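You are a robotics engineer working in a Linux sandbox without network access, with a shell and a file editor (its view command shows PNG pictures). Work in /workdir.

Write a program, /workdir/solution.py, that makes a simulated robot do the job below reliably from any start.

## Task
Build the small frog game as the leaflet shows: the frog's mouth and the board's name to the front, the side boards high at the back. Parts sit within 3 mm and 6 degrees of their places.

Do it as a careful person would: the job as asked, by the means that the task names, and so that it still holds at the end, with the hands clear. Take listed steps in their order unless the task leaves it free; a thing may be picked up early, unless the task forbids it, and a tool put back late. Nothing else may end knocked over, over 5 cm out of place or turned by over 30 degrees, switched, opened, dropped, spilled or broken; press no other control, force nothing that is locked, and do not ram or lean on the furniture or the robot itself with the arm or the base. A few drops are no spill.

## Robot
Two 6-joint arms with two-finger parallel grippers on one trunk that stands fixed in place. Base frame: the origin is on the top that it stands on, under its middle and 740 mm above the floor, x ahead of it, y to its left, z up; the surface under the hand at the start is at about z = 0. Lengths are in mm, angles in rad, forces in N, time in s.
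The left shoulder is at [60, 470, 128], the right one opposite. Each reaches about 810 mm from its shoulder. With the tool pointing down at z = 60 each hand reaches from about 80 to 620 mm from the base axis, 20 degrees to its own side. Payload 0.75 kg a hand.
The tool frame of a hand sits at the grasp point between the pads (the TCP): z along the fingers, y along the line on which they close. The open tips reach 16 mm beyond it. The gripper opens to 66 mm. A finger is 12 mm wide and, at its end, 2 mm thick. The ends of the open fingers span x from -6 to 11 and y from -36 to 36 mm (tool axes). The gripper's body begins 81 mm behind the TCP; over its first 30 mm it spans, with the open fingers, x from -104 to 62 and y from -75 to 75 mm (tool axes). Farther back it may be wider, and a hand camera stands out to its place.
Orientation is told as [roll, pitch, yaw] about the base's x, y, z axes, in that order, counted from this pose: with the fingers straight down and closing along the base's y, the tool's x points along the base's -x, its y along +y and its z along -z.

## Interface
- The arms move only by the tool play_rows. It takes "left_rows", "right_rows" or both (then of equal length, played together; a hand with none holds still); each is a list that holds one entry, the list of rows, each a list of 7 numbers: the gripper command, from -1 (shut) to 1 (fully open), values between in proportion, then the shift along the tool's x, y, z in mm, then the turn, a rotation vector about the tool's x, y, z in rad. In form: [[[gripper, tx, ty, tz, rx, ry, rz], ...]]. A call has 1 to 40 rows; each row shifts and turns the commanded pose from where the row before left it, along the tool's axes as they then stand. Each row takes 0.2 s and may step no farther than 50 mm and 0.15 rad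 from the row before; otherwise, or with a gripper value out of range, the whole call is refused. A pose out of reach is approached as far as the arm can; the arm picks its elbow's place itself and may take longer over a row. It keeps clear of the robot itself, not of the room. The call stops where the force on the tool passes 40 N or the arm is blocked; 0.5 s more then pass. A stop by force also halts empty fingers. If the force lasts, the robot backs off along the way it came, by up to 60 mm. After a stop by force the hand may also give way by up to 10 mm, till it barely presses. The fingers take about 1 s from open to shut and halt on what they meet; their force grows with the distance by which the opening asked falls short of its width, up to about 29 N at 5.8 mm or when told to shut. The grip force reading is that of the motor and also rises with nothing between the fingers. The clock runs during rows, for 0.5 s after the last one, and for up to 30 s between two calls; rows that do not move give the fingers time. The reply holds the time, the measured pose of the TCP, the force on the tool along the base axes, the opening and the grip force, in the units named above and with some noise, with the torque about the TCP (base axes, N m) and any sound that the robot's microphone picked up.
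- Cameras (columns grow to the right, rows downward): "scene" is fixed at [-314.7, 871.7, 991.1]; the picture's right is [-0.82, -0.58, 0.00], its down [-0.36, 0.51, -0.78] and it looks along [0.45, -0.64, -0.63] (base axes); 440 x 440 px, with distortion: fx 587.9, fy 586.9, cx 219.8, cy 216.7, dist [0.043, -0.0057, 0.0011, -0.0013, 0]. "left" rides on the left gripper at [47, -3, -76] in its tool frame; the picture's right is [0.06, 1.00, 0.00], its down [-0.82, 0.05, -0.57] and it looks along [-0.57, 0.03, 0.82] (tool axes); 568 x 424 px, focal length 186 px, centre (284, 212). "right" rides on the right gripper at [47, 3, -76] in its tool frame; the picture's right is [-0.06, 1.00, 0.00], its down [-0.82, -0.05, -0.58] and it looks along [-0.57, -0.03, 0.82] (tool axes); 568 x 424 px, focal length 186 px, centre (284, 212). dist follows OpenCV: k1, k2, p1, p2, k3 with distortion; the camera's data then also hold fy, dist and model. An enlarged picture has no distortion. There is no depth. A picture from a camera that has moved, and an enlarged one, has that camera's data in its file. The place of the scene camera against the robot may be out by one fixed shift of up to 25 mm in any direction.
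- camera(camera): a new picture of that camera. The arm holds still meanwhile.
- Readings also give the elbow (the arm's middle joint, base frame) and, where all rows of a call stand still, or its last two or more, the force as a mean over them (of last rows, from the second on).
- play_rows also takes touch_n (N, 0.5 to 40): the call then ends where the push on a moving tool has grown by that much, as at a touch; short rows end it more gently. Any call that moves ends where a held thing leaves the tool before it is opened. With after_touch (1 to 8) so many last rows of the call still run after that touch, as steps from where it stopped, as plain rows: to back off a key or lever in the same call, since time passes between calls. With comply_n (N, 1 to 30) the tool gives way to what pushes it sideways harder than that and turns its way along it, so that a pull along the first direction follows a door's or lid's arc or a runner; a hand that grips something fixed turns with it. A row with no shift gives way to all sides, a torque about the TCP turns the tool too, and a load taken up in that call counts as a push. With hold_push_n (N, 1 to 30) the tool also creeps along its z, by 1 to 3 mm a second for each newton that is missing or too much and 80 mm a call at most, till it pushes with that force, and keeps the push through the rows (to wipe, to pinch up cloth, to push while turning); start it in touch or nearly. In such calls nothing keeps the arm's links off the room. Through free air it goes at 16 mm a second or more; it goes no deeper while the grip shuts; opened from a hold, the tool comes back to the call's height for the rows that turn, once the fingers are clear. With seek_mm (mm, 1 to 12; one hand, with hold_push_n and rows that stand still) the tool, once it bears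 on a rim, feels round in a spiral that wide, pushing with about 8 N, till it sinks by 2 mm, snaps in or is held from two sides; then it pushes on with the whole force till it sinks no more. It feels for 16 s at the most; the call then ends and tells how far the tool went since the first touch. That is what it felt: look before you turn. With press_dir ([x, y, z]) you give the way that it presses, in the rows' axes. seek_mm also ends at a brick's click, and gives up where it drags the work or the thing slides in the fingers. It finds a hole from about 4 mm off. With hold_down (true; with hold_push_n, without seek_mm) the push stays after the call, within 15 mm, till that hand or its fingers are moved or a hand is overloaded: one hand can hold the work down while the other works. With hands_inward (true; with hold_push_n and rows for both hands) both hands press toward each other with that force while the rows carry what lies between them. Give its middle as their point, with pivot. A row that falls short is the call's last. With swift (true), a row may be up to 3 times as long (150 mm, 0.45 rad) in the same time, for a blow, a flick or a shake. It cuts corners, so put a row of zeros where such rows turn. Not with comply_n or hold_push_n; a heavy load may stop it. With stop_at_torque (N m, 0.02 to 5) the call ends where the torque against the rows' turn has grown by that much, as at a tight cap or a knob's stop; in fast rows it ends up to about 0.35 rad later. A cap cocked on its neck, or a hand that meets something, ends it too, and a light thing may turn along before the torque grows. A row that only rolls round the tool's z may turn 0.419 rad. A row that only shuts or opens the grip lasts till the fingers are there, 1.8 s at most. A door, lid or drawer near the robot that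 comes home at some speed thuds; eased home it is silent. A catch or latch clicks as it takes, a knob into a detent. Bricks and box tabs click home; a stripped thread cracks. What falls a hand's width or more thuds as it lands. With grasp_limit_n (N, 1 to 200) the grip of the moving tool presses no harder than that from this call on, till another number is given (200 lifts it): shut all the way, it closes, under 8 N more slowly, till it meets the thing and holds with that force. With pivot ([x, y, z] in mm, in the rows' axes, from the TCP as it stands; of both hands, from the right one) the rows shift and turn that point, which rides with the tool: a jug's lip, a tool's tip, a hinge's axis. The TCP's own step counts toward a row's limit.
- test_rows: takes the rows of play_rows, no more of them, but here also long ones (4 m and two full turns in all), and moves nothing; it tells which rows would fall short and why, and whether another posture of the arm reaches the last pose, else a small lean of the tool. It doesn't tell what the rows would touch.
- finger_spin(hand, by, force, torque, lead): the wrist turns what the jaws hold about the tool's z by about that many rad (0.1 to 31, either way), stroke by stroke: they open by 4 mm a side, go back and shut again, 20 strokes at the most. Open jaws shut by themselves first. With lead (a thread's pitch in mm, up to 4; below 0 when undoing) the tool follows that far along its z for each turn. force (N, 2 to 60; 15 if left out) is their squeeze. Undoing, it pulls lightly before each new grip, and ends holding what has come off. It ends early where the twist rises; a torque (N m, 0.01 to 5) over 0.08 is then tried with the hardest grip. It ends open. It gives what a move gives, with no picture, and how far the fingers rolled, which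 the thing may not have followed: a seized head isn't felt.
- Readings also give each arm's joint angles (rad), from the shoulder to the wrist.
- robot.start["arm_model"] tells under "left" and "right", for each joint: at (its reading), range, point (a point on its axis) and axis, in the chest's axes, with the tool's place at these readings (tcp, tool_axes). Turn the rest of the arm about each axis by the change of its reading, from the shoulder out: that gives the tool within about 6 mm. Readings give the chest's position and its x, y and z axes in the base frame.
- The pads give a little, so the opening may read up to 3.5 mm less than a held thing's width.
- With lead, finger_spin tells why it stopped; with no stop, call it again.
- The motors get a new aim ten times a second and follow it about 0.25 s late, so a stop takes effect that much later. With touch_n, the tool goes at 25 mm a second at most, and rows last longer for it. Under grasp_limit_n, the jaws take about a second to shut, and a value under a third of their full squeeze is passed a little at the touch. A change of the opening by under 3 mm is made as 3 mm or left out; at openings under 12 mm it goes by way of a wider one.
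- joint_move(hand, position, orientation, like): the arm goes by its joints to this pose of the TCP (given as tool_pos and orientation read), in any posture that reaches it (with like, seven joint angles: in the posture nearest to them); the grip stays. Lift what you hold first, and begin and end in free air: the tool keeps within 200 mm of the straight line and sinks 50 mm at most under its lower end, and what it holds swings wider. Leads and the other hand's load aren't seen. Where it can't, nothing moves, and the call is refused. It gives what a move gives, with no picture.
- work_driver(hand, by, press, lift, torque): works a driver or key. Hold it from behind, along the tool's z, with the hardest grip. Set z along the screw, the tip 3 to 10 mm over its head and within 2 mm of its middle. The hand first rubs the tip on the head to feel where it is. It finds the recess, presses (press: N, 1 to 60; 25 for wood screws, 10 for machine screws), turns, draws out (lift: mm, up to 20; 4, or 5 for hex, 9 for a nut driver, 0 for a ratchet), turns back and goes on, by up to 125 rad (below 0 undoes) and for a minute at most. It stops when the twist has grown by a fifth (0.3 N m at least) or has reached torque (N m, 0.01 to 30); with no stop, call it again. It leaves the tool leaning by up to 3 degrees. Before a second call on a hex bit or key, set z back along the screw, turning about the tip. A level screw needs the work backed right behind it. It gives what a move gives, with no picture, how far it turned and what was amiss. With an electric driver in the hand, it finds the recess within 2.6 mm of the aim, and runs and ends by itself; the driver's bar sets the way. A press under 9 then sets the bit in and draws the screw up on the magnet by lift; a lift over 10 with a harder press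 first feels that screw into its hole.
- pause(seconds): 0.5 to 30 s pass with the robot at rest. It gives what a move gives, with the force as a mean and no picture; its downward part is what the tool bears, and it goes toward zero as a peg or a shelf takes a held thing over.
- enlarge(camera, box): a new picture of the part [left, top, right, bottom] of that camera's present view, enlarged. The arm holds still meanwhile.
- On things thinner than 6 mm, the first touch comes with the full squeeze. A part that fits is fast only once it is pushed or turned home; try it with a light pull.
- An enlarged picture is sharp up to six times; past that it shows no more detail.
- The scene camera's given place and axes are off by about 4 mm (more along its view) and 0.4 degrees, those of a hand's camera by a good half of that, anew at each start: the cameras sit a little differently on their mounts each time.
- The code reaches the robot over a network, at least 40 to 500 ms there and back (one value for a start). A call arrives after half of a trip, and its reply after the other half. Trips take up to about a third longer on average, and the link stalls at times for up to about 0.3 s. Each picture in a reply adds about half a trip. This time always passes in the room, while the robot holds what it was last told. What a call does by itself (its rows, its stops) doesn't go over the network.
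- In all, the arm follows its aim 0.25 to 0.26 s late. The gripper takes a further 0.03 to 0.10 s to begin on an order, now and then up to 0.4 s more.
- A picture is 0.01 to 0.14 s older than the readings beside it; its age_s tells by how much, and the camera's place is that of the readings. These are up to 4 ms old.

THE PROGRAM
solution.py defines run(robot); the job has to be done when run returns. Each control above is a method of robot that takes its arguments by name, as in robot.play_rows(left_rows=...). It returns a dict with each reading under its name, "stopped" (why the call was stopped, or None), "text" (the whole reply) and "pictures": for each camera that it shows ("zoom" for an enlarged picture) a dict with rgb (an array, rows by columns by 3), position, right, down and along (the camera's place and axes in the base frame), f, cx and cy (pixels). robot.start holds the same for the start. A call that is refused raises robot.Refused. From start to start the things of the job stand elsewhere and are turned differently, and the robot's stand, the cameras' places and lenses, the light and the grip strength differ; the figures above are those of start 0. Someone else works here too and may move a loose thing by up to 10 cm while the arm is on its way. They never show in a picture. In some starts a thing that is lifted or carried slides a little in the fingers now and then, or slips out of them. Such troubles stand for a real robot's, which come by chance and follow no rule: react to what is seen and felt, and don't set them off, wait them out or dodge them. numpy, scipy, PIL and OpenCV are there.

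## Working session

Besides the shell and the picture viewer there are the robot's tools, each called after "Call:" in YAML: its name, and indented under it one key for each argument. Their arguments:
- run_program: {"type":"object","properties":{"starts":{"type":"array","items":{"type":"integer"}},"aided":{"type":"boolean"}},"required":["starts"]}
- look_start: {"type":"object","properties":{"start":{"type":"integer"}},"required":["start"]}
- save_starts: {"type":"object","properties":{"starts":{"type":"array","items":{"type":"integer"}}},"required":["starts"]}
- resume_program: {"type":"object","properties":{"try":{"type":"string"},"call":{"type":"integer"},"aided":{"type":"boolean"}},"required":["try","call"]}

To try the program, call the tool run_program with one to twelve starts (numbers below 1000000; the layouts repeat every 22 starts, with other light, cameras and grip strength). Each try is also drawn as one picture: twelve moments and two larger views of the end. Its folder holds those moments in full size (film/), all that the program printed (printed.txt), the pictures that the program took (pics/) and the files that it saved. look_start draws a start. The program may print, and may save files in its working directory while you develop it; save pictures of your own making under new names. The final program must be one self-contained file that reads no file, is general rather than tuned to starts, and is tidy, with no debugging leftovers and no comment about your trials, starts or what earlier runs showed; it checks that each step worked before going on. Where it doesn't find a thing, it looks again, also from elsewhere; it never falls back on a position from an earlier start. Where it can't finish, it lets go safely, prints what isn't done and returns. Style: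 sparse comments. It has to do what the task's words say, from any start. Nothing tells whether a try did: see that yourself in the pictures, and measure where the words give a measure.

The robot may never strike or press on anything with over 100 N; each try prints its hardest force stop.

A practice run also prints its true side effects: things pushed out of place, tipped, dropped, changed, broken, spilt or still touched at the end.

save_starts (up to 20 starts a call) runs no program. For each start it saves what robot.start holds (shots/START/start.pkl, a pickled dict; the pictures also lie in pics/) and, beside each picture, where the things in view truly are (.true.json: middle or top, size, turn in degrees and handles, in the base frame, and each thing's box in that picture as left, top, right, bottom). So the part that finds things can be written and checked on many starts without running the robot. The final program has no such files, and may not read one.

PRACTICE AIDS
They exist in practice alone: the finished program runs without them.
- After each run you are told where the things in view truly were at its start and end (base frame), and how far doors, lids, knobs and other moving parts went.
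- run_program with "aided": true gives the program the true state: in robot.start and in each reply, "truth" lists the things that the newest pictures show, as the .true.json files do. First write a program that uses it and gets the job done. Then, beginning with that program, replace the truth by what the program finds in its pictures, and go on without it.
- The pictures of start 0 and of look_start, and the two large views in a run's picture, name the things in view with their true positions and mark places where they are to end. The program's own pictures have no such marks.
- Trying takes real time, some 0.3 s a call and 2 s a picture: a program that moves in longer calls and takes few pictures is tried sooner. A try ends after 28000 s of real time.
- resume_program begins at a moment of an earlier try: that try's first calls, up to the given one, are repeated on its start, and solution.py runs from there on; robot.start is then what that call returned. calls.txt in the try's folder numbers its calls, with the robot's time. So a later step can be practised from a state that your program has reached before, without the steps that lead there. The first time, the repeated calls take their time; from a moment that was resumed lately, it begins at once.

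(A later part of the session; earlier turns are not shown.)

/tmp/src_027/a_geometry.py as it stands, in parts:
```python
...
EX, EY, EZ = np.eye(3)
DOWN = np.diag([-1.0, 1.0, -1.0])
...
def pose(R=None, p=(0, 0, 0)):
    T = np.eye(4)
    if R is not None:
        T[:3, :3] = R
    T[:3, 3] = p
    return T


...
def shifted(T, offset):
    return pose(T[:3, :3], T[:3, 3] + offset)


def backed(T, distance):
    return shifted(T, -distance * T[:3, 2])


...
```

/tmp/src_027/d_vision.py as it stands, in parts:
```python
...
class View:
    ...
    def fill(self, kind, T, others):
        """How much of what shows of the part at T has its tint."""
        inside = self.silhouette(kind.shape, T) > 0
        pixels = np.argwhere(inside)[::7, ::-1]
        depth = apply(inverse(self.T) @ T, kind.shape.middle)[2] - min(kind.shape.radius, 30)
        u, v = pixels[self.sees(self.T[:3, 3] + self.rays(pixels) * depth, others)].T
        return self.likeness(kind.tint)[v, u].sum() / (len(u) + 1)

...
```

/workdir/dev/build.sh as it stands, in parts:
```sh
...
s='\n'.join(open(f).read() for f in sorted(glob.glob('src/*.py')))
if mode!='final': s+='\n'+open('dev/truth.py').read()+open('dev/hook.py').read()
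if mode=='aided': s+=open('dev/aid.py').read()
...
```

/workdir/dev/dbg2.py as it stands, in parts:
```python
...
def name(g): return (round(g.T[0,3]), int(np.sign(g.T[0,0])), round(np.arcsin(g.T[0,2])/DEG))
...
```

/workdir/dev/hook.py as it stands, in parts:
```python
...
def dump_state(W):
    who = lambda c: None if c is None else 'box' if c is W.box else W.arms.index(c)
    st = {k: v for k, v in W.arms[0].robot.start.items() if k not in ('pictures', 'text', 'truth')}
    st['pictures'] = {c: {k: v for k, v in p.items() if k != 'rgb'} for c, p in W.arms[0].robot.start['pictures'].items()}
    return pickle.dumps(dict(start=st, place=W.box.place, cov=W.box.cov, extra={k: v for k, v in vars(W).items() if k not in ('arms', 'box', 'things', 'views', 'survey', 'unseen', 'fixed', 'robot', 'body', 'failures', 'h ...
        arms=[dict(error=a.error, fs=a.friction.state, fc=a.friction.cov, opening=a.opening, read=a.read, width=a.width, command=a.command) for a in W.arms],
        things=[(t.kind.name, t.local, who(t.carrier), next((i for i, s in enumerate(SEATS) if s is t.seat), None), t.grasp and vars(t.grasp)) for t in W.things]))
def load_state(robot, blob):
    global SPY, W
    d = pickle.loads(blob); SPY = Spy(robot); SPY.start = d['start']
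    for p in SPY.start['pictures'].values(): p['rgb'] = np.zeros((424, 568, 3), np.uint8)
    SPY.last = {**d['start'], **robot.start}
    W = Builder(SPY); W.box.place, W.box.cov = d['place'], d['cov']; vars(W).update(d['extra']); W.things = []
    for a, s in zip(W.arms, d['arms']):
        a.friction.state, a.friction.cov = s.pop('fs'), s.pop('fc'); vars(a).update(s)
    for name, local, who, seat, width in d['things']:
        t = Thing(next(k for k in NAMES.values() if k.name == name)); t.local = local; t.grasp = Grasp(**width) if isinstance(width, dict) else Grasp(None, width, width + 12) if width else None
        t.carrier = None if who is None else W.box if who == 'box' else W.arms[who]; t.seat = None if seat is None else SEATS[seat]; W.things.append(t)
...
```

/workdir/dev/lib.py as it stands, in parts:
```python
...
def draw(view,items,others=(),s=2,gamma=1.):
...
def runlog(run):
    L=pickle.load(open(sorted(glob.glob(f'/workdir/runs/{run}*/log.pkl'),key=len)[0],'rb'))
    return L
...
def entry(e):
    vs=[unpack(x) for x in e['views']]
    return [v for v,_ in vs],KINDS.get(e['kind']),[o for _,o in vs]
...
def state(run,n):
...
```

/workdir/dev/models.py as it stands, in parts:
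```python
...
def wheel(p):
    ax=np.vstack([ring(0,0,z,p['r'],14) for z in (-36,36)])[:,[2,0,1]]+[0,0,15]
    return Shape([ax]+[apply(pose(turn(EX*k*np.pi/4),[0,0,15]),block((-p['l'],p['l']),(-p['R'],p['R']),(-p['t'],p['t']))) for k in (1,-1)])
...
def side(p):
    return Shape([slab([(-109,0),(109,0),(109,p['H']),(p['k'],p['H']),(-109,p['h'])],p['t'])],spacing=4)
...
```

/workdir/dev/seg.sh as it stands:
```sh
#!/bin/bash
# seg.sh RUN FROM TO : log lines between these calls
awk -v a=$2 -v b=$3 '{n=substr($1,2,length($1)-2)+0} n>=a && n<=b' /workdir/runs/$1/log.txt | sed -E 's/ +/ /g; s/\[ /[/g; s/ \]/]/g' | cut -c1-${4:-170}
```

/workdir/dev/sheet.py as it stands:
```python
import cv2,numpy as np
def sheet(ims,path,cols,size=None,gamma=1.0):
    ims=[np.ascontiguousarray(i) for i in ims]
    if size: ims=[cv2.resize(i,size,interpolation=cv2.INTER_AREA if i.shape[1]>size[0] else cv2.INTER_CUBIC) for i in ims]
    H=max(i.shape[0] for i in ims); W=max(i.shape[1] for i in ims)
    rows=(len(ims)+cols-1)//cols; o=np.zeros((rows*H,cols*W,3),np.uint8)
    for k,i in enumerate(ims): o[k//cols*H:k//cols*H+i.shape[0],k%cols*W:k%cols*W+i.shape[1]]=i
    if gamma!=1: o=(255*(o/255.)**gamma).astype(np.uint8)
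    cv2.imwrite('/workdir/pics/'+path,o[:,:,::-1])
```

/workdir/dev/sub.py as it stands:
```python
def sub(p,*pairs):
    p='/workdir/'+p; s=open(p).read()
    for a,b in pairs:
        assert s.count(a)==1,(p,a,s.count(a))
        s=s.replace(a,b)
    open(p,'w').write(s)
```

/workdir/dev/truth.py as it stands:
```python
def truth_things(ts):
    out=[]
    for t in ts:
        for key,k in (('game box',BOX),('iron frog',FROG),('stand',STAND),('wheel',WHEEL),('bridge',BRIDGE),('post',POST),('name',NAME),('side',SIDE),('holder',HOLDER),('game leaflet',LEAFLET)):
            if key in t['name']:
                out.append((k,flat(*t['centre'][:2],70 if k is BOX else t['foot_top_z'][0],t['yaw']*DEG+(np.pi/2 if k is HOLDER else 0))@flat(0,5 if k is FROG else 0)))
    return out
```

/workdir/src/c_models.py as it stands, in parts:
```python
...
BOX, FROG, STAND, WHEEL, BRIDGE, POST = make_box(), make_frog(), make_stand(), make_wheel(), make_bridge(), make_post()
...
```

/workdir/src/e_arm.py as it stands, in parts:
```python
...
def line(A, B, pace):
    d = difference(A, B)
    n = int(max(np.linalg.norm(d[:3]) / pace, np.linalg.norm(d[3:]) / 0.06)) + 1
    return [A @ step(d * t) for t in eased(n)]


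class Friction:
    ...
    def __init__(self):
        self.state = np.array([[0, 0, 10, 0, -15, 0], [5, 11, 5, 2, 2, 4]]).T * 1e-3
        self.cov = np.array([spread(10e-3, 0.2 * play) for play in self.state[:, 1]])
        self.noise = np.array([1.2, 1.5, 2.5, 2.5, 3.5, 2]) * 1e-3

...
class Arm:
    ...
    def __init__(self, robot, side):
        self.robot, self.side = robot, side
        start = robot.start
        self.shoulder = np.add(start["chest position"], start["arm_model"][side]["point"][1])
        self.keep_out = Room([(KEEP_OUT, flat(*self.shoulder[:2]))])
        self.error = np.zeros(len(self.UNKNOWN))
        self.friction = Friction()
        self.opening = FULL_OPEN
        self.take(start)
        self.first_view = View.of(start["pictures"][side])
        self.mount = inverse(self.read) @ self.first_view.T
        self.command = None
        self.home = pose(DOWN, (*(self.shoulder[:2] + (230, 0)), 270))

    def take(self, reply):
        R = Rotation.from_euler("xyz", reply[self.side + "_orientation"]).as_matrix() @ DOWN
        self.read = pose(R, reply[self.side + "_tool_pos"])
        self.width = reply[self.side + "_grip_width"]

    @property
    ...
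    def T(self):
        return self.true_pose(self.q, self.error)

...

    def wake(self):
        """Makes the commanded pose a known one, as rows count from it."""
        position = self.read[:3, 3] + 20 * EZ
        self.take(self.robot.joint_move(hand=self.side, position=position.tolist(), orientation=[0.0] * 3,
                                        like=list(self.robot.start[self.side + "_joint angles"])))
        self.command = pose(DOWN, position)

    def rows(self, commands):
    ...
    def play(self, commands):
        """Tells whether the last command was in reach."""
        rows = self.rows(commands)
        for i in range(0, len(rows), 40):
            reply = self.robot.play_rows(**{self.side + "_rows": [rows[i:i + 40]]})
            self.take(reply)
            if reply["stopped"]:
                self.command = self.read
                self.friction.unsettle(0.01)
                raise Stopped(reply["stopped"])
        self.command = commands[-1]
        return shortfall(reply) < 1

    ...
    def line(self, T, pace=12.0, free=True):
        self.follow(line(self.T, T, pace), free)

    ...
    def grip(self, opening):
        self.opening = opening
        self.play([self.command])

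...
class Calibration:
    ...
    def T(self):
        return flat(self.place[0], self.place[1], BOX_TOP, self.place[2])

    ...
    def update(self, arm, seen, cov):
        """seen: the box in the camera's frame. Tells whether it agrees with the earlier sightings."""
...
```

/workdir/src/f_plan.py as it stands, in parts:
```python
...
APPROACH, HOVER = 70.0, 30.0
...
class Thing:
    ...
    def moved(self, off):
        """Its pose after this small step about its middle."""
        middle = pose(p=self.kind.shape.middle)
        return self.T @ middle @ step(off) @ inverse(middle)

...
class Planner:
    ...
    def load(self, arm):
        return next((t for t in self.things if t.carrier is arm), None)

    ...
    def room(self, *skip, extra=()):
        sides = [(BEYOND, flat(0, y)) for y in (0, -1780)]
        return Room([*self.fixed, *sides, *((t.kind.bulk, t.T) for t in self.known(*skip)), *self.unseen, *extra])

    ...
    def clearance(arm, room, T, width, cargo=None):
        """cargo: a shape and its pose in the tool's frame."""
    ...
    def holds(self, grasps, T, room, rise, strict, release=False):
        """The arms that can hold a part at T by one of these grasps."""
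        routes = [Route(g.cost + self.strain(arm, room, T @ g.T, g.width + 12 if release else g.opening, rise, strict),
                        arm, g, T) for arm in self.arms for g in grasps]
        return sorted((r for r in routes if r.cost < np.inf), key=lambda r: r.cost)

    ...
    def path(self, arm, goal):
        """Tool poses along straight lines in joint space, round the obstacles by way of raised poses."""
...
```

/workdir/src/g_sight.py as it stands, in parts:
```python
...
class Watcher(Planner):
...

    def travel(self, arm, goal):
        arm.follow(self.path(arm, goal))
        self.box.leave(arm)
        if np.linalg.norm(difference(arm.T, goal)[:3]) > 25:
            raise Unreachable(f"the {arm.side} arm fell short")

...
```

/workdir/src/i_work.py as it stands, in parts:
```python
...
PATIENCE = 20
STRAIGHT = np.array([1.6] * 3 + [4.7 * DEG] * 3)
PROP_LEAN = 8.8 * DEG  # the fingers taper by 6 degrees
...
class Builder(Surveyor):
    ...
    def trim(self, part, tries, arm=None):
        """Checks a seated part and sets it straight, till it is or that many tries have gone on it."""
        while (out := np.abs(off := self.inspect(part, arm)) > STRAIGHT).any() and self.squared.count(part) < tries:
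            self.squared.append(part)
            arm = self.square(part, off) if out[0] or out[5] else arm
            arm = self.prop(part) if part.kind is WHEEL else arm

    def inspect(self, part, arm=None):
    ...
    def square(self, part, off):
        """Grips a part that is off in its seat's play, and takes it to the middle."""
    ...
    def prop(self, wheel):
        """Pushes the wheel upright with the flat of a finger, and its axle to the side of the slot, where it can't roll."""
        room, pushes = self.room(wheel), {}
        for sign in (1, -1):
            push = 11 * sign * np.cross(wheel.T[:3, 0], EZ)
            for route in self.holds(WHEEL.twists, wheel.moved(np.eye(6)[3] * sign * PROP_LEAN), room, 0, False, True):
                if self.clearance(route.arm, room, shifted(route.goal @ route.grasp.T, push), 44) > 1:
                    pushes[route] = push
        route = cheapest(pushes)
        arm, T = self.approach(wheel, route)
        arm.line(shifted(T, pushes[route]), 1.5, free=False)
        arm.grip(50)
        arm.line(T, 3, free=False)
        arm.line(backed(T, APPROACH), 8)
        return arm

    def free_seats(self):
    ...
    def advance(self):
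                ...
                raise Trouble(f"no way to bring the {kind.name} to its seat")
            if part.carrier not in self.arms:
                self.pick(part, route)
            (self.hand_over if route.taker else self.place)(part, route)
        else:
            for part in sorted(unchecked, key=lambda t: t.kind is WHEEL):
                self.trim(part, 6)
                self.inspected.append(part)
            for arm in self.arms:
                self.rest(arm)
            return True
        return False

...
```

Call:
run_program:
  starts: [27,33]
  aided: true

```text
start 27: the program ran to its end; ended at 57 s after 25 calls; force stops 0; side effects: none; picture: runs/037_start27/film.png
truly, at the start (base frame, mm): frog game box middle [301.0, -15.0, 44.0], turned -91.0 degrees; grooved corner post middle [315.0, -252.0, 35.0], turned -70.0 degrees; grooved corner post middle [32.0, -98.0, 35.0], turned -166.0 degrees; grooved corner post middle [414.0, -242.0, 35.0], turned -93.0 degrees; grooved corner post middle [486.0, -233.0, 35.0], turned 150.0 degrees; green name board middle [183.0, 316.0, 60.0], turned 10.0 degrees; red side board middle [191.0, 269.0, 40.0], turned 10.0 degrees; red side board middle [200.0, 222.0, 40.0], turned 10.0 degrees; green iron frog middle [228.0, -247.0, 30.0], turned -109.0 degrees; black mill stand middle [266.0, -455.0, 22.0], turned -83.0 degrees; brass paddle wheel middle [162.0, -347.0, 15.0], turned -66.0 degrees; black iron bridge middle [100.0, -95.0, 19.0], turned -15.0 degrees; black iron bridge middle [349.0, -378.0, 19.0], turned -114.0 degrees; wooden board holder middle [191.0, 269.0, 10.0], turned -80.0 degrees
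truly, at the end (base frame, mm): frog game box middle [301.0, -15.0, 44.0], turned -91.0 degrees; grooved corner post middle [315.0, -252.0, 35.0], turned -70.0 degrees; grooved corner post middle [32.0, -98.0, 35.0], turned -166.0 degrees; grooved corner post middle [414.0, -242.0, 35.0], turned -93.0 degrees; grooved corner post middle [486.0, -233.0, 35.0], turned 150.0 degrees; green name board middle [183.0, 316.0, 60.0], turned 10.0 degrees; red side board middle [191.0, 269.0, 40.0], turned 10.0 degrees; red side board middle [200.0, 222.0, 40.0], turned 10.0 degrees; green iron frog middle [228.0, -247.0, 30.0], turned -109.0 degrees; black mill stand middle [266.0, -455.0, 22.0], turned -83.0 degrees; brass paddle wheel middle [162.0, -347.0, 15.0], turned -66.0 degrees; black iron bridge middle [100.0, -95.0, 19.0], turned -15.0 degrees; black iron bridge middle [349.0, -378.0, 19.0], turned -114.0 degrees; wooden board holder middle [191.0, 269.0, 10.0], turned -80.0 degrees
left after wake off [1.5 0.1 6.7] [-0.1  1.2  0.4]
right after wake off [ 1.9 -0.5  7.1] [0.3 1.1 0.1]
left [[1.3, -4.3, -8.0, 0.8, 0.2, -0.9], [5.0, 10.6, 5.9, 2.0, 2.0, 4.1]]
right [[-4.6, -7.7, -5.4, 1.2, -1.0, 1.3], [5.2, 9.4, 5.6, 2.0, 2.0, 4.2]]
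calls 25 pics 10 real 45 cpu 14

start 33: the program ran to its end; ended at 60 s after 25 calls; force stops 0; side effects: none; picture: runs/037_start33/film.png
truly, at the start (base frame, mm): frog game box middle [350.0, 27.0, 44.0], turned -89.0 degrees; grooved corner post middle [383.0, -247.0, 35.0], turned -81.0 degrees; grooved corner post middle [448.0, -182.0, 35.0], turned -114.0 degrees; grooved corner post middle [472.0, -317.0, 35.0], turned 30.0 degrees; grooved corner post middle [118.0, -315.0, 35.0], turned -145.0 degrees; green name board middle [296.0, 353.0, 60.0], turned -3.0 degrees; red side board middle [294.0, 305.0, 40.0], turned -3.0 degrees; red side board middle [292.0, 257.0, 40.0], turned -3.0 degrees; green iron frog middle [238.0, -201.0, 30.0], turned -112.0 degrees; black mill stand middle [590.0, -359.0, 22.0], turned 60.0 degrees; brass paddle wheel middle [88.0, -252.0, 15.0], turned -167.0 degrees; black iron bridge middle [312.0, -420.0, 19.0], turned 25.0 degrees; black iron bridge middle [255.0, -336.0, 19.0], turned -158.0 degrees; frog game leaflet middle [619.0, 65.0, 133.0], turned -94.0 degrees; wooden board holder middle [294.0, 305.0, 10.0], turned -93.0 degrees
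truly, at the end (base frame, mm): frog game box middle [350.0, 27.0, 44.0], turned -89.0 degrees; grooved corner post middle [383.0, -247.0, 35.0], turned -81.0 degrees; grooved corner post middle [448.0, -182.0, 35.0], turned -114.0 degrees; grooved corner post middle [472.0, -317.0, 35.0], turned 30.0 degrees; grooved corner post middle [118.0, -315.0, 35.0], turned -145.0 degrees; green name board middle [296.0, 353.0, 60.0], turned -3.0 degrees; red side board middle [294.0, 305.0, 40.0], turned -3.0 degrees; red side board middle [292.0, 257.0, 40.0], turned -3.0 degrees; green iron frog middle [238.0, -201.0, 30.0], turned -112.0 degrees; black mill stand middle [590.0, -359.0, 22.0], turned 60.0 degrees; brass paddle wheel middle [88.0, -252.0, 15.0], turned -167.0 degrees; black iron bridge middle [312.0, -420.0, 19.0], turned 25.0 degrees; black iron bridge middle [255.0, -336.0, 19.0], turned -158.0 degrees; wooden board holder middle [294.0, 305.0, 10.0], turned -93.0 degrees
left after wake off [-0.3 -1.   6.7] [-0.7  0.5  0.4]
right after wake off [ 1.9 -0.7  9. ] [ 0.6  1.4 -0. ]
left [[-3.2, 1.7, -14.4, 0.5, 5.8, -1.9], [4.7, 9.3, 5.7, 2.0, 2.0, 4.3]]
right [[-4.8, -5.2, -2.1, 0.6, -4.3, -4.3], [5.0, 8.7, 5.3, 2.0, 2.0, 4.2]]
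calls 25 pics 10 real 46 cpu 14
```

```bash
cd /workdir && python - <<'E'
import sys; sys.path.insert(0,'dev')
from sub import sub
sub('src/e_arm.py',
("""        self.command = None
""","""        self.command, self.adrift = self.read, True
"""),
('''    def wake(self):
        """Makes the commanded pose a known one, as rows count from it."""
        position = self.read[:3, 3] + 20 * EZ
        self.take(self.robot.joint_move(hand=self.side, position=position.tolist(), orientation=[0.0] * 3,
                                        like=list(self.robot.start[self.side + "_joint angles"])))
        self.command = pose(DOWN, position)
''','''    def anchor(self):
        """Rows count from the commanded pose, which no reading tells; this makes it a known one."""
        self.adrift, T = False, shifted(self.read, 10 * EZ)
        angles = Rotation.from_matrix(T[:3, :3] @ DOWN).as_euler("xyz")
        self.take(self.robot.joint_move(hand=self.side, position=T[:3, 3].tolist(), orientation=angles.tolist(), like=self.angles))
        self.command = T
'''),
("""        self.width = reply[self.side + "_grip_width"]
""","""        self.width, self.angles = reply[self.side + "_grip_width"], list(reply[self.side + "_joint angles"])
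"""),
("""                self.command = self.read
                self.friction""","""                self.command, self.adrift = self.read, True
                self.friction"""),
("[[0, 0, 10, 0, -15, 0], [5, 11, 5, 2, 2, 4]]","[[0, -4, -7, 0, 0, 0], [5, 10, 6, 2, 2, 4]]"))
sub('src/g_sight.py',
("""    def travel(self, arm, goal):
""","""    def travel(self, arm, goal):
        if arm.adrift:
            arm.anchor()
"""))
sub('src/i_work.py',
("""        for arm in self.arms:
            arm.wake()
""",""),
("STRAIGHT = np.array([1.6] * 3","STRAIGHT = np.array([2.0] * 3"),
("""            arm = self.square(part, off) if out[0] or out[5] else arm
            arm = self.prop(part) if part.kind is WHEEL else arm
""","""            if out[0] or out[5]:
                arm = self.square(part, off)
            if part.kind is WHEEL:
                self.prop(part)
                arm = None
"""),
("push = 11 * sign","push = 12.5 * sign"),
("shifted(route.goal @ route.grasp.T, push), 44) > 1","shifted(route.goal @ route.grasp.T, push), 54) > 1"),
("""        arm.grip(50)
        arm.line(T, 3, free=False)
        arm.line(backed(T, APPROACH), 8)
        return arm
""","""        arm.grip(54)
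        arm.line(T, 3, free=False)
        arm.line(backed(T, APPROACH), 8)
        arm.robot.pause(seconds=4)
"""))
sub('dev/hook.py',("read=a.read, width=a.width, command=a.command)","read=a.read, width=a.width, command=a.command, adrift=a.adrift, angles=a.angles)"),
("vars(a).update(s)","vars(a).update({'adrift': False, **s})"))
E
python - <<'E'
import os; os.chdir('/workdir')
exec(open('dev/lib.py').read())
# which prop routes exist at the end of the earlier builds
import re
for f in sorted(glob.glob('runs/036*/log.txt')):
    run=f.split('/')[1]
    calls=[int(m) for m in re.findall(r'\[(\d+)\] PROP',open(f).read())]
    if not calls: print(run,'no prop'); continue
    W=state(run,calls[-1]); wheel=next(t for t in W.things if t.kind is WHEEL); room=W.room(wheel); out=[]
    for sign in (1,-1):
        push=12.5*sign*np.cross(wheel.T[:3,0],EZ)
        for route in W.holds(WHEEL.twists, wheel.moved(np.eye(6)[3]*sign*PROP_LEAN), room, 0, False, True):
            c=W.clearance(route.arm, room, shifted(route.goal@route.grasp.T,push),54)
            out.append((round(route.cost,1),route.arm.side[0],round((push@W.box.T[:3,1])),round(c,1)))
    print(run,len(calls),sorted([o for o in out if o[3]>1])[:3],'| refused',sorted([o for o in out if o[3]<=1])[:1])
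E
```

```text
036_start22 1 [(np.float64(1.4), 'l', -12, np.float64(8.0)), (np.float64(2.6), 'l', -12, np.float64(6.3)), (np.float64(2.6), 'r', -12, np.float64(6.3))] | refused [(np.float64(1.4), 'l', 12, np.float64(-6.7))]
036_start26 no prop
036_start27 1 [(np.float64(1.4), 'l', -12, np.float64(8.0)), (np.float64(1.4), 'r', -12, np.float64(8.0)), (np.float64(2.6), 'l', -12, np.float64(6.3))] | refused [(np.float64(1.7), 'r', 12, np.float64(-6.7))]
036_start28 1 [(np.float64(1.4), 'r', -12, np.float64(8.0)), (np.float64(1.4), 'r', -12, np.float64(8.0)), (np.float64(2.0), 'r', -12, np.float64(3.7))] | refused [(np.float64(1.7), 'r', 12, np.float64(-6.7))]
036_start29 1 [(np.float64(1.4), 'l', -12, np.float64(8.0)), (np.float64(2.0), 'r', -12, np.float64(8.0)), (np.float64(2.6), 'l', -12, np.float64(6.3))] | refused [(np.float64(2.3), 'l', 12, np.float64(-6.7))]
036_start31 1 [(np.float64(1.4), 'r', -12, np.float64(8.0)), (np.float64(2.1), 'l', -12, np.float64(8.0)), (np.float64(2.6), 'l', -12, np.float64(6.3))] | refused [(np.float64(2.5), 'r', 12, np.float64(-7.6))]
036_start32 1 [(np.float64(1.4), 'l', -12, np.float64(8.0)), (np.float64(2.6), 'l', -12, np.float64(6.3)), (np.float64(2.6), 'r', -12, np.float64(6.3))] | refused [(np.float64(1.9), 'l', 12, np.float64(-6.7))]
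036_start33 no prop
036_start34 2 [(np.float64(1.4), 'l', -12, np.float64(8.0)), (np.float64(1.7), 'r', -12, np.float64(8.0)), (np.float64(2.6), 'l', -12, np.float64(6.3))] | refused [(np.float64(1.5), 'l', 12, np.float64(-6.7))]
036_start35 4 [(np.float64(1.4), 'l', -12, np.float64(8.0)), (np.float64(1.6), 'r', -12, np.float64(8.0)), (np.float64(2.6), 'l', -12, np.float64(6.3))] | refused [(np.float64(2.3), 'l', 12, np.float64(-7.7))]
036_start37 1 [(np.float64(1.4), 'r', -12, np.float64(8.0)), (np.float64(2.6), 'l', -12, np.float64(6.3)), (np.float64(2.6), 'r', -12, np.float64(6.3))] | refused [(np.float64(1.9), 'r', 12, np.float64(-6.7))]
036_start40 1 [(np.float64(1.4), 'l', -12, np.float64(8.0)), (np.float64(1.4), 'r', -12, np.float64(8.0)), (np.float64(2.6), 'l', -12, np.float64(6.3))] | refused [(np.float64(2.3), 'r', 12, np.float64(-7.7))]
```

```bash
cd /workdir && dev/seg.sh 036_start32 333 345 200; echo; dev/seg.sh 036_start33 338 350 200; echo; dev/seg.sh 036_start33 456 466 200; echo; dev/seg.sh 036_start40 96 116 200
```

```text
[334] #103 sight_box box share 0.92 n 184 moved [0.3 0. 0.8] [0.2 -0.2 -0.1] | vs truth [-0.2 -1.1 0.8] [0.2 -0.2 -0.4]
[335] #104 inspect post share 0.95 n 192 moved [0.4 0.3 0.1] [-0. 0.1 0.2] | vs truth [-1.4 0.6 0.1] [-0. 0.1 -0.1]
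[335] inspected post off 0.0 turned 0.2 [([210.0, -107.0, 105.0], -92.0, 0)]
[335] PLAN name board left from [338.5 344. 6.2] to [449.8 26.7 70.] tilt 15 cost 7.5 t 694
[336] travel right [290. -470. 270.] off [-0.3 -1.6 -4.9] [-0.1 -1.2 -0.2]
[337] travel left [246.5 372.1 144.3] off [1. -0.2 -3.4] [0.4 -0.3 0.3]
[338] #105 sight_standing name board share 0.51 n 133 moved [-0.7 -2.2 -0.6] [0.1 -0.1 -0.6] | vs truth [-0.2 1.1 -0.4] [1. -0.3 0.1]
[338] TROUBLE the name board isn't where it was t 699
[340] grip left 42.2 -> 42.3
[342] grip right 50.4 -> 50.3
[342] SCAN [338.5 344. 6.2] ['name board', 'side board', 'side board']
[343] travel left [299.2 352.4 233.5] off [0.5 -1.4 6.3] [1.1 -0.2 -0.]
[344] #106 tile left [324.2 375.7 310.3] [('brass paddle wheel', [268.0, 36.0, 103.0], -93.0, 9)]
[344] lead side board share 0.62 n 199 fill 0.81 [331.1 292.3 5.9] | vs truth [10.7 -0.2 -0.1] [0. 0.2 174.3]
[344] ADMIT side board share 0.92 n 184 fill 0.88 [316.5 298.8 11.5] | vs truth [-5.1 1.2 5.5] [-1.4 -2.5 0.5]
[344] lead name board share 0.99 n 172 fill 0.97 [334.4 342.4 5.8] | vs truth [-2.9 0.4 -0.2] [-0.2 0.1 180.]
[344] lead name board share 0.99 n 172 fill 0.96 [334.1 342.6 6.3] | vs truth [-3.3 0.5 0.3] [-0.3 0. 180.]
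[345] travel left [357.8 372.5 259.1] off [-1.5 3. 1.6] [0.4 0.5 -0.5]

[339] #99 sight_box box share 0.99 n 186 moved [-0.5 -0.2 0.3] [0.4 0. 0.1] | vs truth [1.9 4.5 0.3] [0.4 0. -0.]
[340] #100 inspect post share 0.96 n 193 moved [0.2 0.4 0.4] [0.1 -0.1 0.2] | vs truth [-3.5 1.7 0.4] [0.1 -0.1 0.]
[340] inspected post off 0.0 turned 0.2 [([235.0, -119.0, 105.0], 1.0, 0)]
[340] PLAN name board left from [304. 353.1 6.4] to [472.7 26.2 70.] tilt 28 cost 9.2 t 700
[341] travel right [289.9 -469.9 270.] off [-2. 2.3 -3.2] [0.2 -0.6 0.2]
[342] travel left [213.4 354.9 144.6] off [-1.7 -5.8 -0.3] [-1.2 0. 0.1]
[343] #101 sight_standing name board share 0.69 n 107 moved [1.4 -2.2 -0.4] [-0.9 -0. -0.4] | vs truth [9.4 -1.7 -0.] [-0. -0.2 0.1]
[343] TROUBLE the name board isn't where it was t 715
[345] grip left 42.1 -> 41.9
[347] grip right 50.1 -> 49.9
[347] SCAN [304. 353.1 6.4] ['name board', 'side board', 'side board']
[348] travel left [237.3 357.3 233.1] off [0.5 2.7 6.5] [1.6 -0.9 -0.1]
[349] #102 tile left [271.2 357.4 313.] []
[349] lead side board share 0.90 n 115 fill 0.91 [323.2 252.6 6.3] | vs truth [31.4 -2.8 0.3] [0.3 -0.1 0.4]
[349] lead side board share 0.96 n 178 fill 0.85 [299.6 302.1 6.] | vs truth [5.8 -2.6 0.] [-1. -0.9 0.3]
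[349] lead side board share 0.95 n 176 fill 0.85 [299.7 302.1 6.3] | vs truth [5.9 -2.6 0.3] [-1. -0.8 0.2]
[349] lead side board share 0.98 n 137 fill 0.95 [297.3 254.2 5.6] | vs truth [5.4 -2.5 -0.4] [-0.8 -0.3 0.2]
[349] lead name board share 1.00 n 124 fill 0.99 [301.4 350.5 5.9] | vs truth [5.5 -2.2 -0.1] [0. -0.3 -179.9]
[349] lead name board share 0.96 n 138 fill 0.99 [255.7 349.6 14.1] | vs truth [-40.1 -5.5 8.1] [-2.4 -10.4 0.3]

[456] #124 sight_box box share 0.95 n 134 moved [-0.1 0.4 1.4] [-0.1 -0.7 0.1] | vs truth [2.4 5.4 1.4] [-0.1 -0.7 -0.]
[457] #125 inspect side board share 0.89 n 112 moved [-0.4 0. -0.4] [-0.1 -0. 0.1] | vs truth [4.7 -2.4 -0.4] [-0.1 -0. -0.1]
[457] inspected side board off -0.0 turned 0.0 [([352.0, -116.0, 104.0], 1.0, 0)]
[457] PLAN side board left from [299.7 304.3 7.] to [352.8 167.6 70.] tilt 3 cost 0.8 t 1077
[458] travel right [289.9 -469.9 270.] off [-2.4 2.7 -4.6] [-0.2 -1. -0.1]
[459] travel left [339.4 298.5 116.9] off [0.7 -1.9 -5.] [1.1 -0.2 1.3]
[460] #126 sight_standing side board share 0.49 n 79 moved [-0.1 -4. 0.] [-0.1 -0. -1.9] | vs truth [5.1 49.9 0.8] [1.8 -2.4 -0.5]
[460] TROUBLE the side board isn't where it was t 1091
[462] grip left 42.1 -> 42.1
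[464] grip right 29.9 -> 30.1
[464] SCAN [299.7 304.3 7.] ['side board']
[465] travel left [309.3 302.7 241.9] off [-4.1 -0.2 1.5] [-0.1 -0.4 0.3]
[466] #127 tile left [265.2 297.7 317.1] [('red side board', [290.0, 251.0, 40.0], -5.0, 4)]
[466] lead side board share 0.95 n 93 fill 1.00 [272.7 242.4 6.3] | vs truth [-16.5 -10. 0.3] [0.5 13.7 176.3]
[466] lead side board share 0.96 n 89 fill 1.00 [304.8 237.2 5.6] | vs truth [15.9 -12.5 -0.4] [-0.2 14.8 176.4]

[96] travel right [252. -409. 97.9] off [1.9 -3.4 -10.5] [1.7 -0.6 0.6]
[97] #37 sight_standing mill stand share 0.86 n 411 moved [11.4 -17.4 -0.2] [0. -0. -1.3] | vs truth [-9.8 15. -0.5] [0.2 -0.3 0.3]
[100] settle 1.1/2.0
[103] settle 0.5/1.5
[104] grip right 0 -> 0.0
[106] grip right 30 -> 29.9
[107] TROUBLE the mill stand was missed t 280
[109] grip left 66.0 -> 66.0
[111] grip right 41.9 -> 42.0
[111] PLAN mill stand right from [234.1 -427. -0.5] to [275.4 5.4 70.] tilt 0 cost 1.8 t 284
[112] travel right [261.6 -428.1 97.7] off [-0.2 -0.1 -0.] [0.1 -0.2 0.3]
[113] #38 sight_standing mill stand share 0.09 n 425 moved [0.8 13.6 -0.2] [-0.1 -0.2 3.2] 
[113] #39 sight_standing mill stand share 0.12 n 470 moved [14.5 5.3 0.4] [0. 0.1 11.5] 
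[113] TROUBLE the mill stand isn't where it was t 286
[115] grip left 66.0 -> 66.0
```

```bash
cd /workdir && dev/seg.sh 036_start33 349 500 170 | grep -E "ADMIT|PLAN|TROUBLE|SCAN|standing|tile|grip"
```

```text
[349] #102 tile left [271.2 357.4 313.] []
[352] #103 tile left [267.8 205.5 301.3] []
[352] ADMIT side board share 0.97 n 205 fill 0.96 [299.7 304.3 7.] | vs truth [5.8 -0.4 1.] [1.7 -2.4 -0.6]
[354] #104 tile left [336.3 445.3 325.4] []
[354] ADMIT side board share 0.99 n 137 fill 0.84 [300.3 300.1 10.5] | vs truth [6.6 -4.5 4.5] [-5.6 -3.5 0.9]
[356] #105 tile left [335. 446. 324.1] []
[358] #106 tile left [278.4 448.9 330.3] []
[358] ADMIT name board share 0.98 n 289 fill 0.97 [301.2 350.6 5.5] | vs truth [5.3 -2.1 -0.5] [-0.6 -0.7 -179.8]
[358] PLAN name board left from [301.2 350.6 5.5] to [472.7 26.2 70.] tilt 40 cost 10.1 t 859
[360] #107 sight_standing name board share 0.74 n 198 moved [0.7 -3.5 -0.7] [-1.6 -0. -0.6] | vs truth [6. -5.6 -1.2] [-2. 0.4 -0.4]
[366] grip left 0 -> 5.4
[369] TROUBLE the left arm fell short t 910
[372] grip right 61.9 -> 62.1
[372] PLAN name board left from [460.6 25. 146.9] to [472.7 26.2 70.] tilt 35 cost 9.5 t 913
[399] grip left 18 -> 18.4
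[402] PLAN side board left from [300.3 300.1 10.5] to [320. -60. 200.] tilt 25 cost 16.9 handover t 953
[405] #116 sight_standing side board share 0.96 n 77 moved [1.2 -2.7 0.3] [-0.1 0.2 -2.5] | vs truth [7.8 -6.1 5.2] [-5.6 -3.4 -0.6]
[410] grip left 0 -> 5.1
[421] grip right 0 -> 5.1
[423] grip left 30 -> 30.1
[425] PLAN side board right from [323.8 -60. 188.6] to [357. -118.6 70.] tilt 16 cost 0.7 t 1006
[454] grip right 18 -> 17.9
[457] PLAN side board left from [299.7 304.3 7.] to [352.8 167.6 70.] tilt 3 cost 0.8 t 1077
[460] #126 sight_standing side board share 0.49 n 79 moved [-0.1 -4. 0.] [-0.1 -0. -1.9] | vs truth [5.1 49.9 0.8] [1.8 -2.4 -0.5]
[460] TROUBLE the side board isn't where it was t 1091
[462] grip left 42.1 -> 42.1
[464] grip right 29.9 -> 30.1
[464] SCAN [299.7 304.3 7.] ['side board']
[466] #127 tile left [265.2 297.7 317.1] [('red side board', [290.0, 251.0, 40.0], -5.0, 4)]
[468] #128 tile left [306.6 341.3 301.] [('red side board', [290.0, 251.0, 40.0], -5.0, 4)]
[468] ADMIT side board share 0.84 n 204 fill 0.97 [294.3 250. 6.5] | vs truth [4.4 -0.6 0.5] [1.6 -0.6 -0.6]
[468] PLAN side board left from [294.3 250. 6.5] to [352.8 167.6 70.] tilt 2 cost 1.0 t 1108
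[470] #129 sight_standing side board share 1.00 n 81 moved [0.7 -0.8 -0.8] [0.1 0.1 -0.2] | vs truth [5.1 -1.3 -0.3] [1.7 -0.5 -0.8]
[474] grip left 0 -> 5.1
[499] grip left 18 -> 18.1
```

```bash
cd /workdir && python - <<'E'
exec(open('dev/lib.py').read())
ims=[]
for run,i in (('036_start32',105),('036_start33',101),('036_start33',126),('036_start33',102)):
    L=runlog(run); vs,k,oths=entry(L[i])
    im=draw(vs[0],[(k.shape,L[i]['fit'])] if k else [],oths[0],s=1.3,gamma=.75); ims.append(im)
sheet(ims,'a.png',2)
E
```

```text
(no output)
```

View /workdir/pics/a.png

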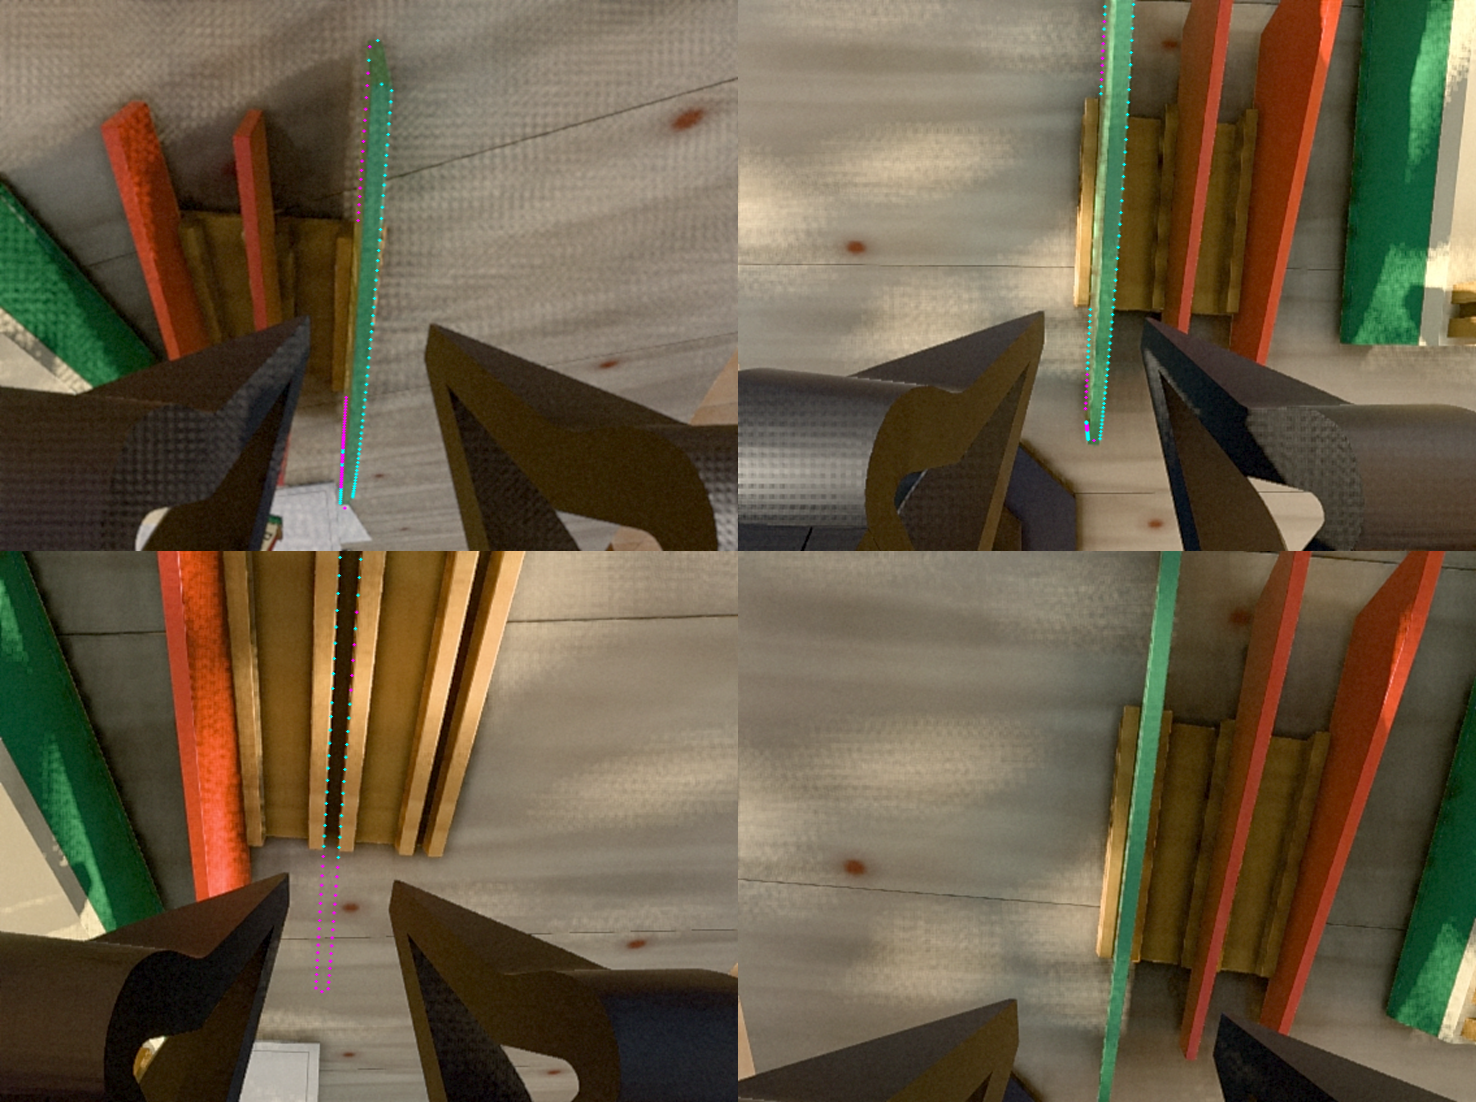

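```bash
cd /workdir && python - <<'E'
exec(open('dev/lib.py').read())
out=[]
for f in sorted(glob.glob('runs/036*/log.pkl')+glob.glob('runs/027*/log.pkl')):
    L=pickle.load(open(f,'rb'))
    for i,e in enumerate(L):
        if e['tag']=='sight_standing' and e['kind'] in ('name board','side board'):
            vs,k,oths=entry(e); out.append((round(e['share'],2),round(vs[0].fill(k,e['fit'],oths[0]),2),k.name[:4],f.split('/')[1],i))
for o in sorted(out)[:24]: print(*o)
print(len(out), np.percentile([o[1] for o in out],[0,5,10,50]))
E
```

```text
0.39 0.77 name 027_start15 105
0.42 1.0 side 027_start15 117
0.49 0.08 side 036_start33 126
0.51 0.84 name 036_start32 105
0.69 0.92 name 036_start33 101
0.74 0.95 name 036_start33 107
0.83 0.98 side 036_start37 118
0.83 0.99 name 027_start15 106
0.83 0.99 name 036_start26 129
0.85 0.95 name 027_start17 220
0.88 0.89 name 036_start37 95
0.88 0.99 side 036_start22 215
0.9 0.96 name 027_start16 105
0.9 0.99 side 036_start40 114
0.92 0.93 side 036_start27 109
0.93 1.0 side 027_start19 214
0.93 1.0 side 036_start22 226
0.95 0.99 name 036_start35 107
0.95 1.0 side 027_start8 143
0.96 0.93 name 036_start27 88
0.96 0.97 side 036_start26 153
0.96 0.97 side 036_start28 115
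0.96 0.98 side 027_start2 129
0.96 0.99 side 027_start2 118
73 [0.08 0.91 0.93 0.98]
```

```bash
cd /workdir; grep -h "slipped" runs/*/printed.txt | sort | uniq -c; grep -l "slipped" runs/*/printed.txt | tr '\n' ' '
```

```text
      3 the frog has slipped out of the hand
      3 the mill stand has slipped out of the hand
      2 the name board has slipped out of the hand
      7 the post has slipped out of the hand
runs/022_start14/printed.txt runs/022_start6/printed.txt runs/024_start2/printed.txt runs/024_start7/printed.txt runs/027_start0/printed.txt runs/027_start19/printed.txt runs/027_start2/printed.txt runs/027_start4/printed.txt runs/030_start4/printed.txt runs/036_start22/printed.txt runs/036_start27/printed.txt runs/036_start29/printed.txt runs/036_start37/printed.txt 
```

```bash
cd /workdir && for r in $(grep -l "name board has slipped" runs/*/printed.txt); do d=$(dirname $r); echo $d; grep -E "TROUBLE|PLAN|ADMIT name| END " $d/log.txt | tail -n 22 | cut -c1-230 | grep -E -A3 "name"; done; grep -n "slipped" runs/*/printed.txt | cut -c1-90
```

```text
runs/022_start14
[647] PLAN name board left from [200.3  62.6 160.5] to [203.7  68.7  70. ] tilt 1 cost 2.0  t 1240
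[681] TROUBLE the name board doesn't sit right t 1313
[685] PLAN name board left from [202.9  70.4  70.4] to [202.   68.8  70. ] tilt 1 cost 3.5  t 1320
[700] TROUBLE the name board has shifted in the hand t 1351
[703] PLAN name board left from [202.9  77.4 173.7] to [203.4  68.8  70. ] tilt 0 cost 2.6  t 1358
[735] TROUBLE the name board doesn't sit right t 1434
[739] PLAN name board left from [204.2  70.6  70.4] to [203.1  68.7  70. ] tilt 1 cost 4.3  t 1440
[754] TROUBLE the name board has shifted in the hand t 1471
[757] PLAN name board left from [200.5  62.9 173.2] to [203.5  68.8  70. ] tilt 1 cost 2.2  t 1478
[790] TROUBLE the name board doesn't sit right t 1551
[794] PLAN name board left from [203.5  70.6  70.1] to [203.1  68.8  70. ] tilt 15 cost 4.5  t 1557
[811] TROUBLE the name board has shifted in the hand t 1591
[814] PLAN name board left from [201.9  69.9 165. ] to [203.3  68.7  70. ] tilt 15 cost 2.7  t 1598
[849] TROUBLE the name board doesn't sit right t 1677
[853] PLAN name board left from [204.1  70.3  70.1] to [203.1  68.9  70. ] tilt 15 cost 5.6  t 1684
[870] TROUBLE the name board has shifted in the hand t 1717
[873] PLAN name board left from [199.9  69.4 173.4] to [203.6  68.9  70. ] tilt 15 cost 3.1  t 1724
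[906] TROUBLE the name board doesn't sit right t 1796
[910] PLAN name board left from [204.1  71.   70.2] to [203.2  69.1  70. ] tilt 15 cost 6.4  t 1802
[921] TROUBLE stopped in row 25 (left hand): the held thing left the tool; the commanded pose is now the measured one t 1825
[1009] TROUBLE not found: name board t 2162
[1015] END [('frog game box', [347.0, 49.0, 44.0], 99.0, 0), ('grooved corner post', [208.0, 171.0, 105.0], -171.0, 0), ('grooved corner post', [254.0, -111.0, 105.0], -168.0, 0), ('grooved corner post', [486.0, -73.0, 105.0], -17
runs/027_start19
[558] PLAN name board left from [391.9 368.9   7.3] to [221.9 172.2  70. ] tilt 1 cost 0.2  t 1180
[567] TROUBLE stopped in row 5 (left hand): the held thing left the tool; the commanded pose is now the measured one t 1196
[577]     ADMIT name board share 0.99 n 298 fill 0.81 [407.4 363.7   7.4] | vs truth [ 3.3 -5.4  1.4] [-10.3   0.4  -0.2]
[577] PLAN name board left from [407.4 363.7   7.4] to [221.9 172.2  70. ] tilt 10 cost 0.6  t 1228
[611] PLAN side board left from [370.1 328.9   6.4] to [371.7  60.   70. ] tilt 0 cost 1.4  t 1282
[651] PLAN side board left from [348.  286.5   6.6] to [320.  60. 200.] tilt 15 cost 31.1 handover t 1350
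[653] TROUBLE the side board has moved t 1359
runs/022_start14/printed.txt:20:the name board has slipped out of the hand
runs/022_start6/printed.txt:2:the post has slipped out of the hand
runs/024_start2/printed.txt:2:the mill stand has slipped out of the hand
runs/024_start7/printed.txt:6:the post has slipped out of the hand
runs/027_start0/printed.txt:3:the mill stand has slipped out of the hand
runs/027_start19/printed.txt:2:the frog has slipped out of the hand
runs/027_start19/printed.txt:8:the name board has slipped out of the hand
runs/027_start2/printed.txt:3:the post has slipped out of the hand
runs/027_start4/printed.txt:2:the post has slipped out of the hand
runs/030_start4/printed.txt:2:the post has slipped out of the hand
runs/036_start22/printed.txt:3:the post has slipped out of the hand
runs/036_start22/printed.txt:6:the post has slipped out of the hand
runs/036_start27/printed.txt:2:the mill stand has slipped out of the hand
runs/036_start29/printed.txt:2:the frog has slipped out of the hand
runs/036_start37/printed.txt:3:the frog has slipped out of the hand
```

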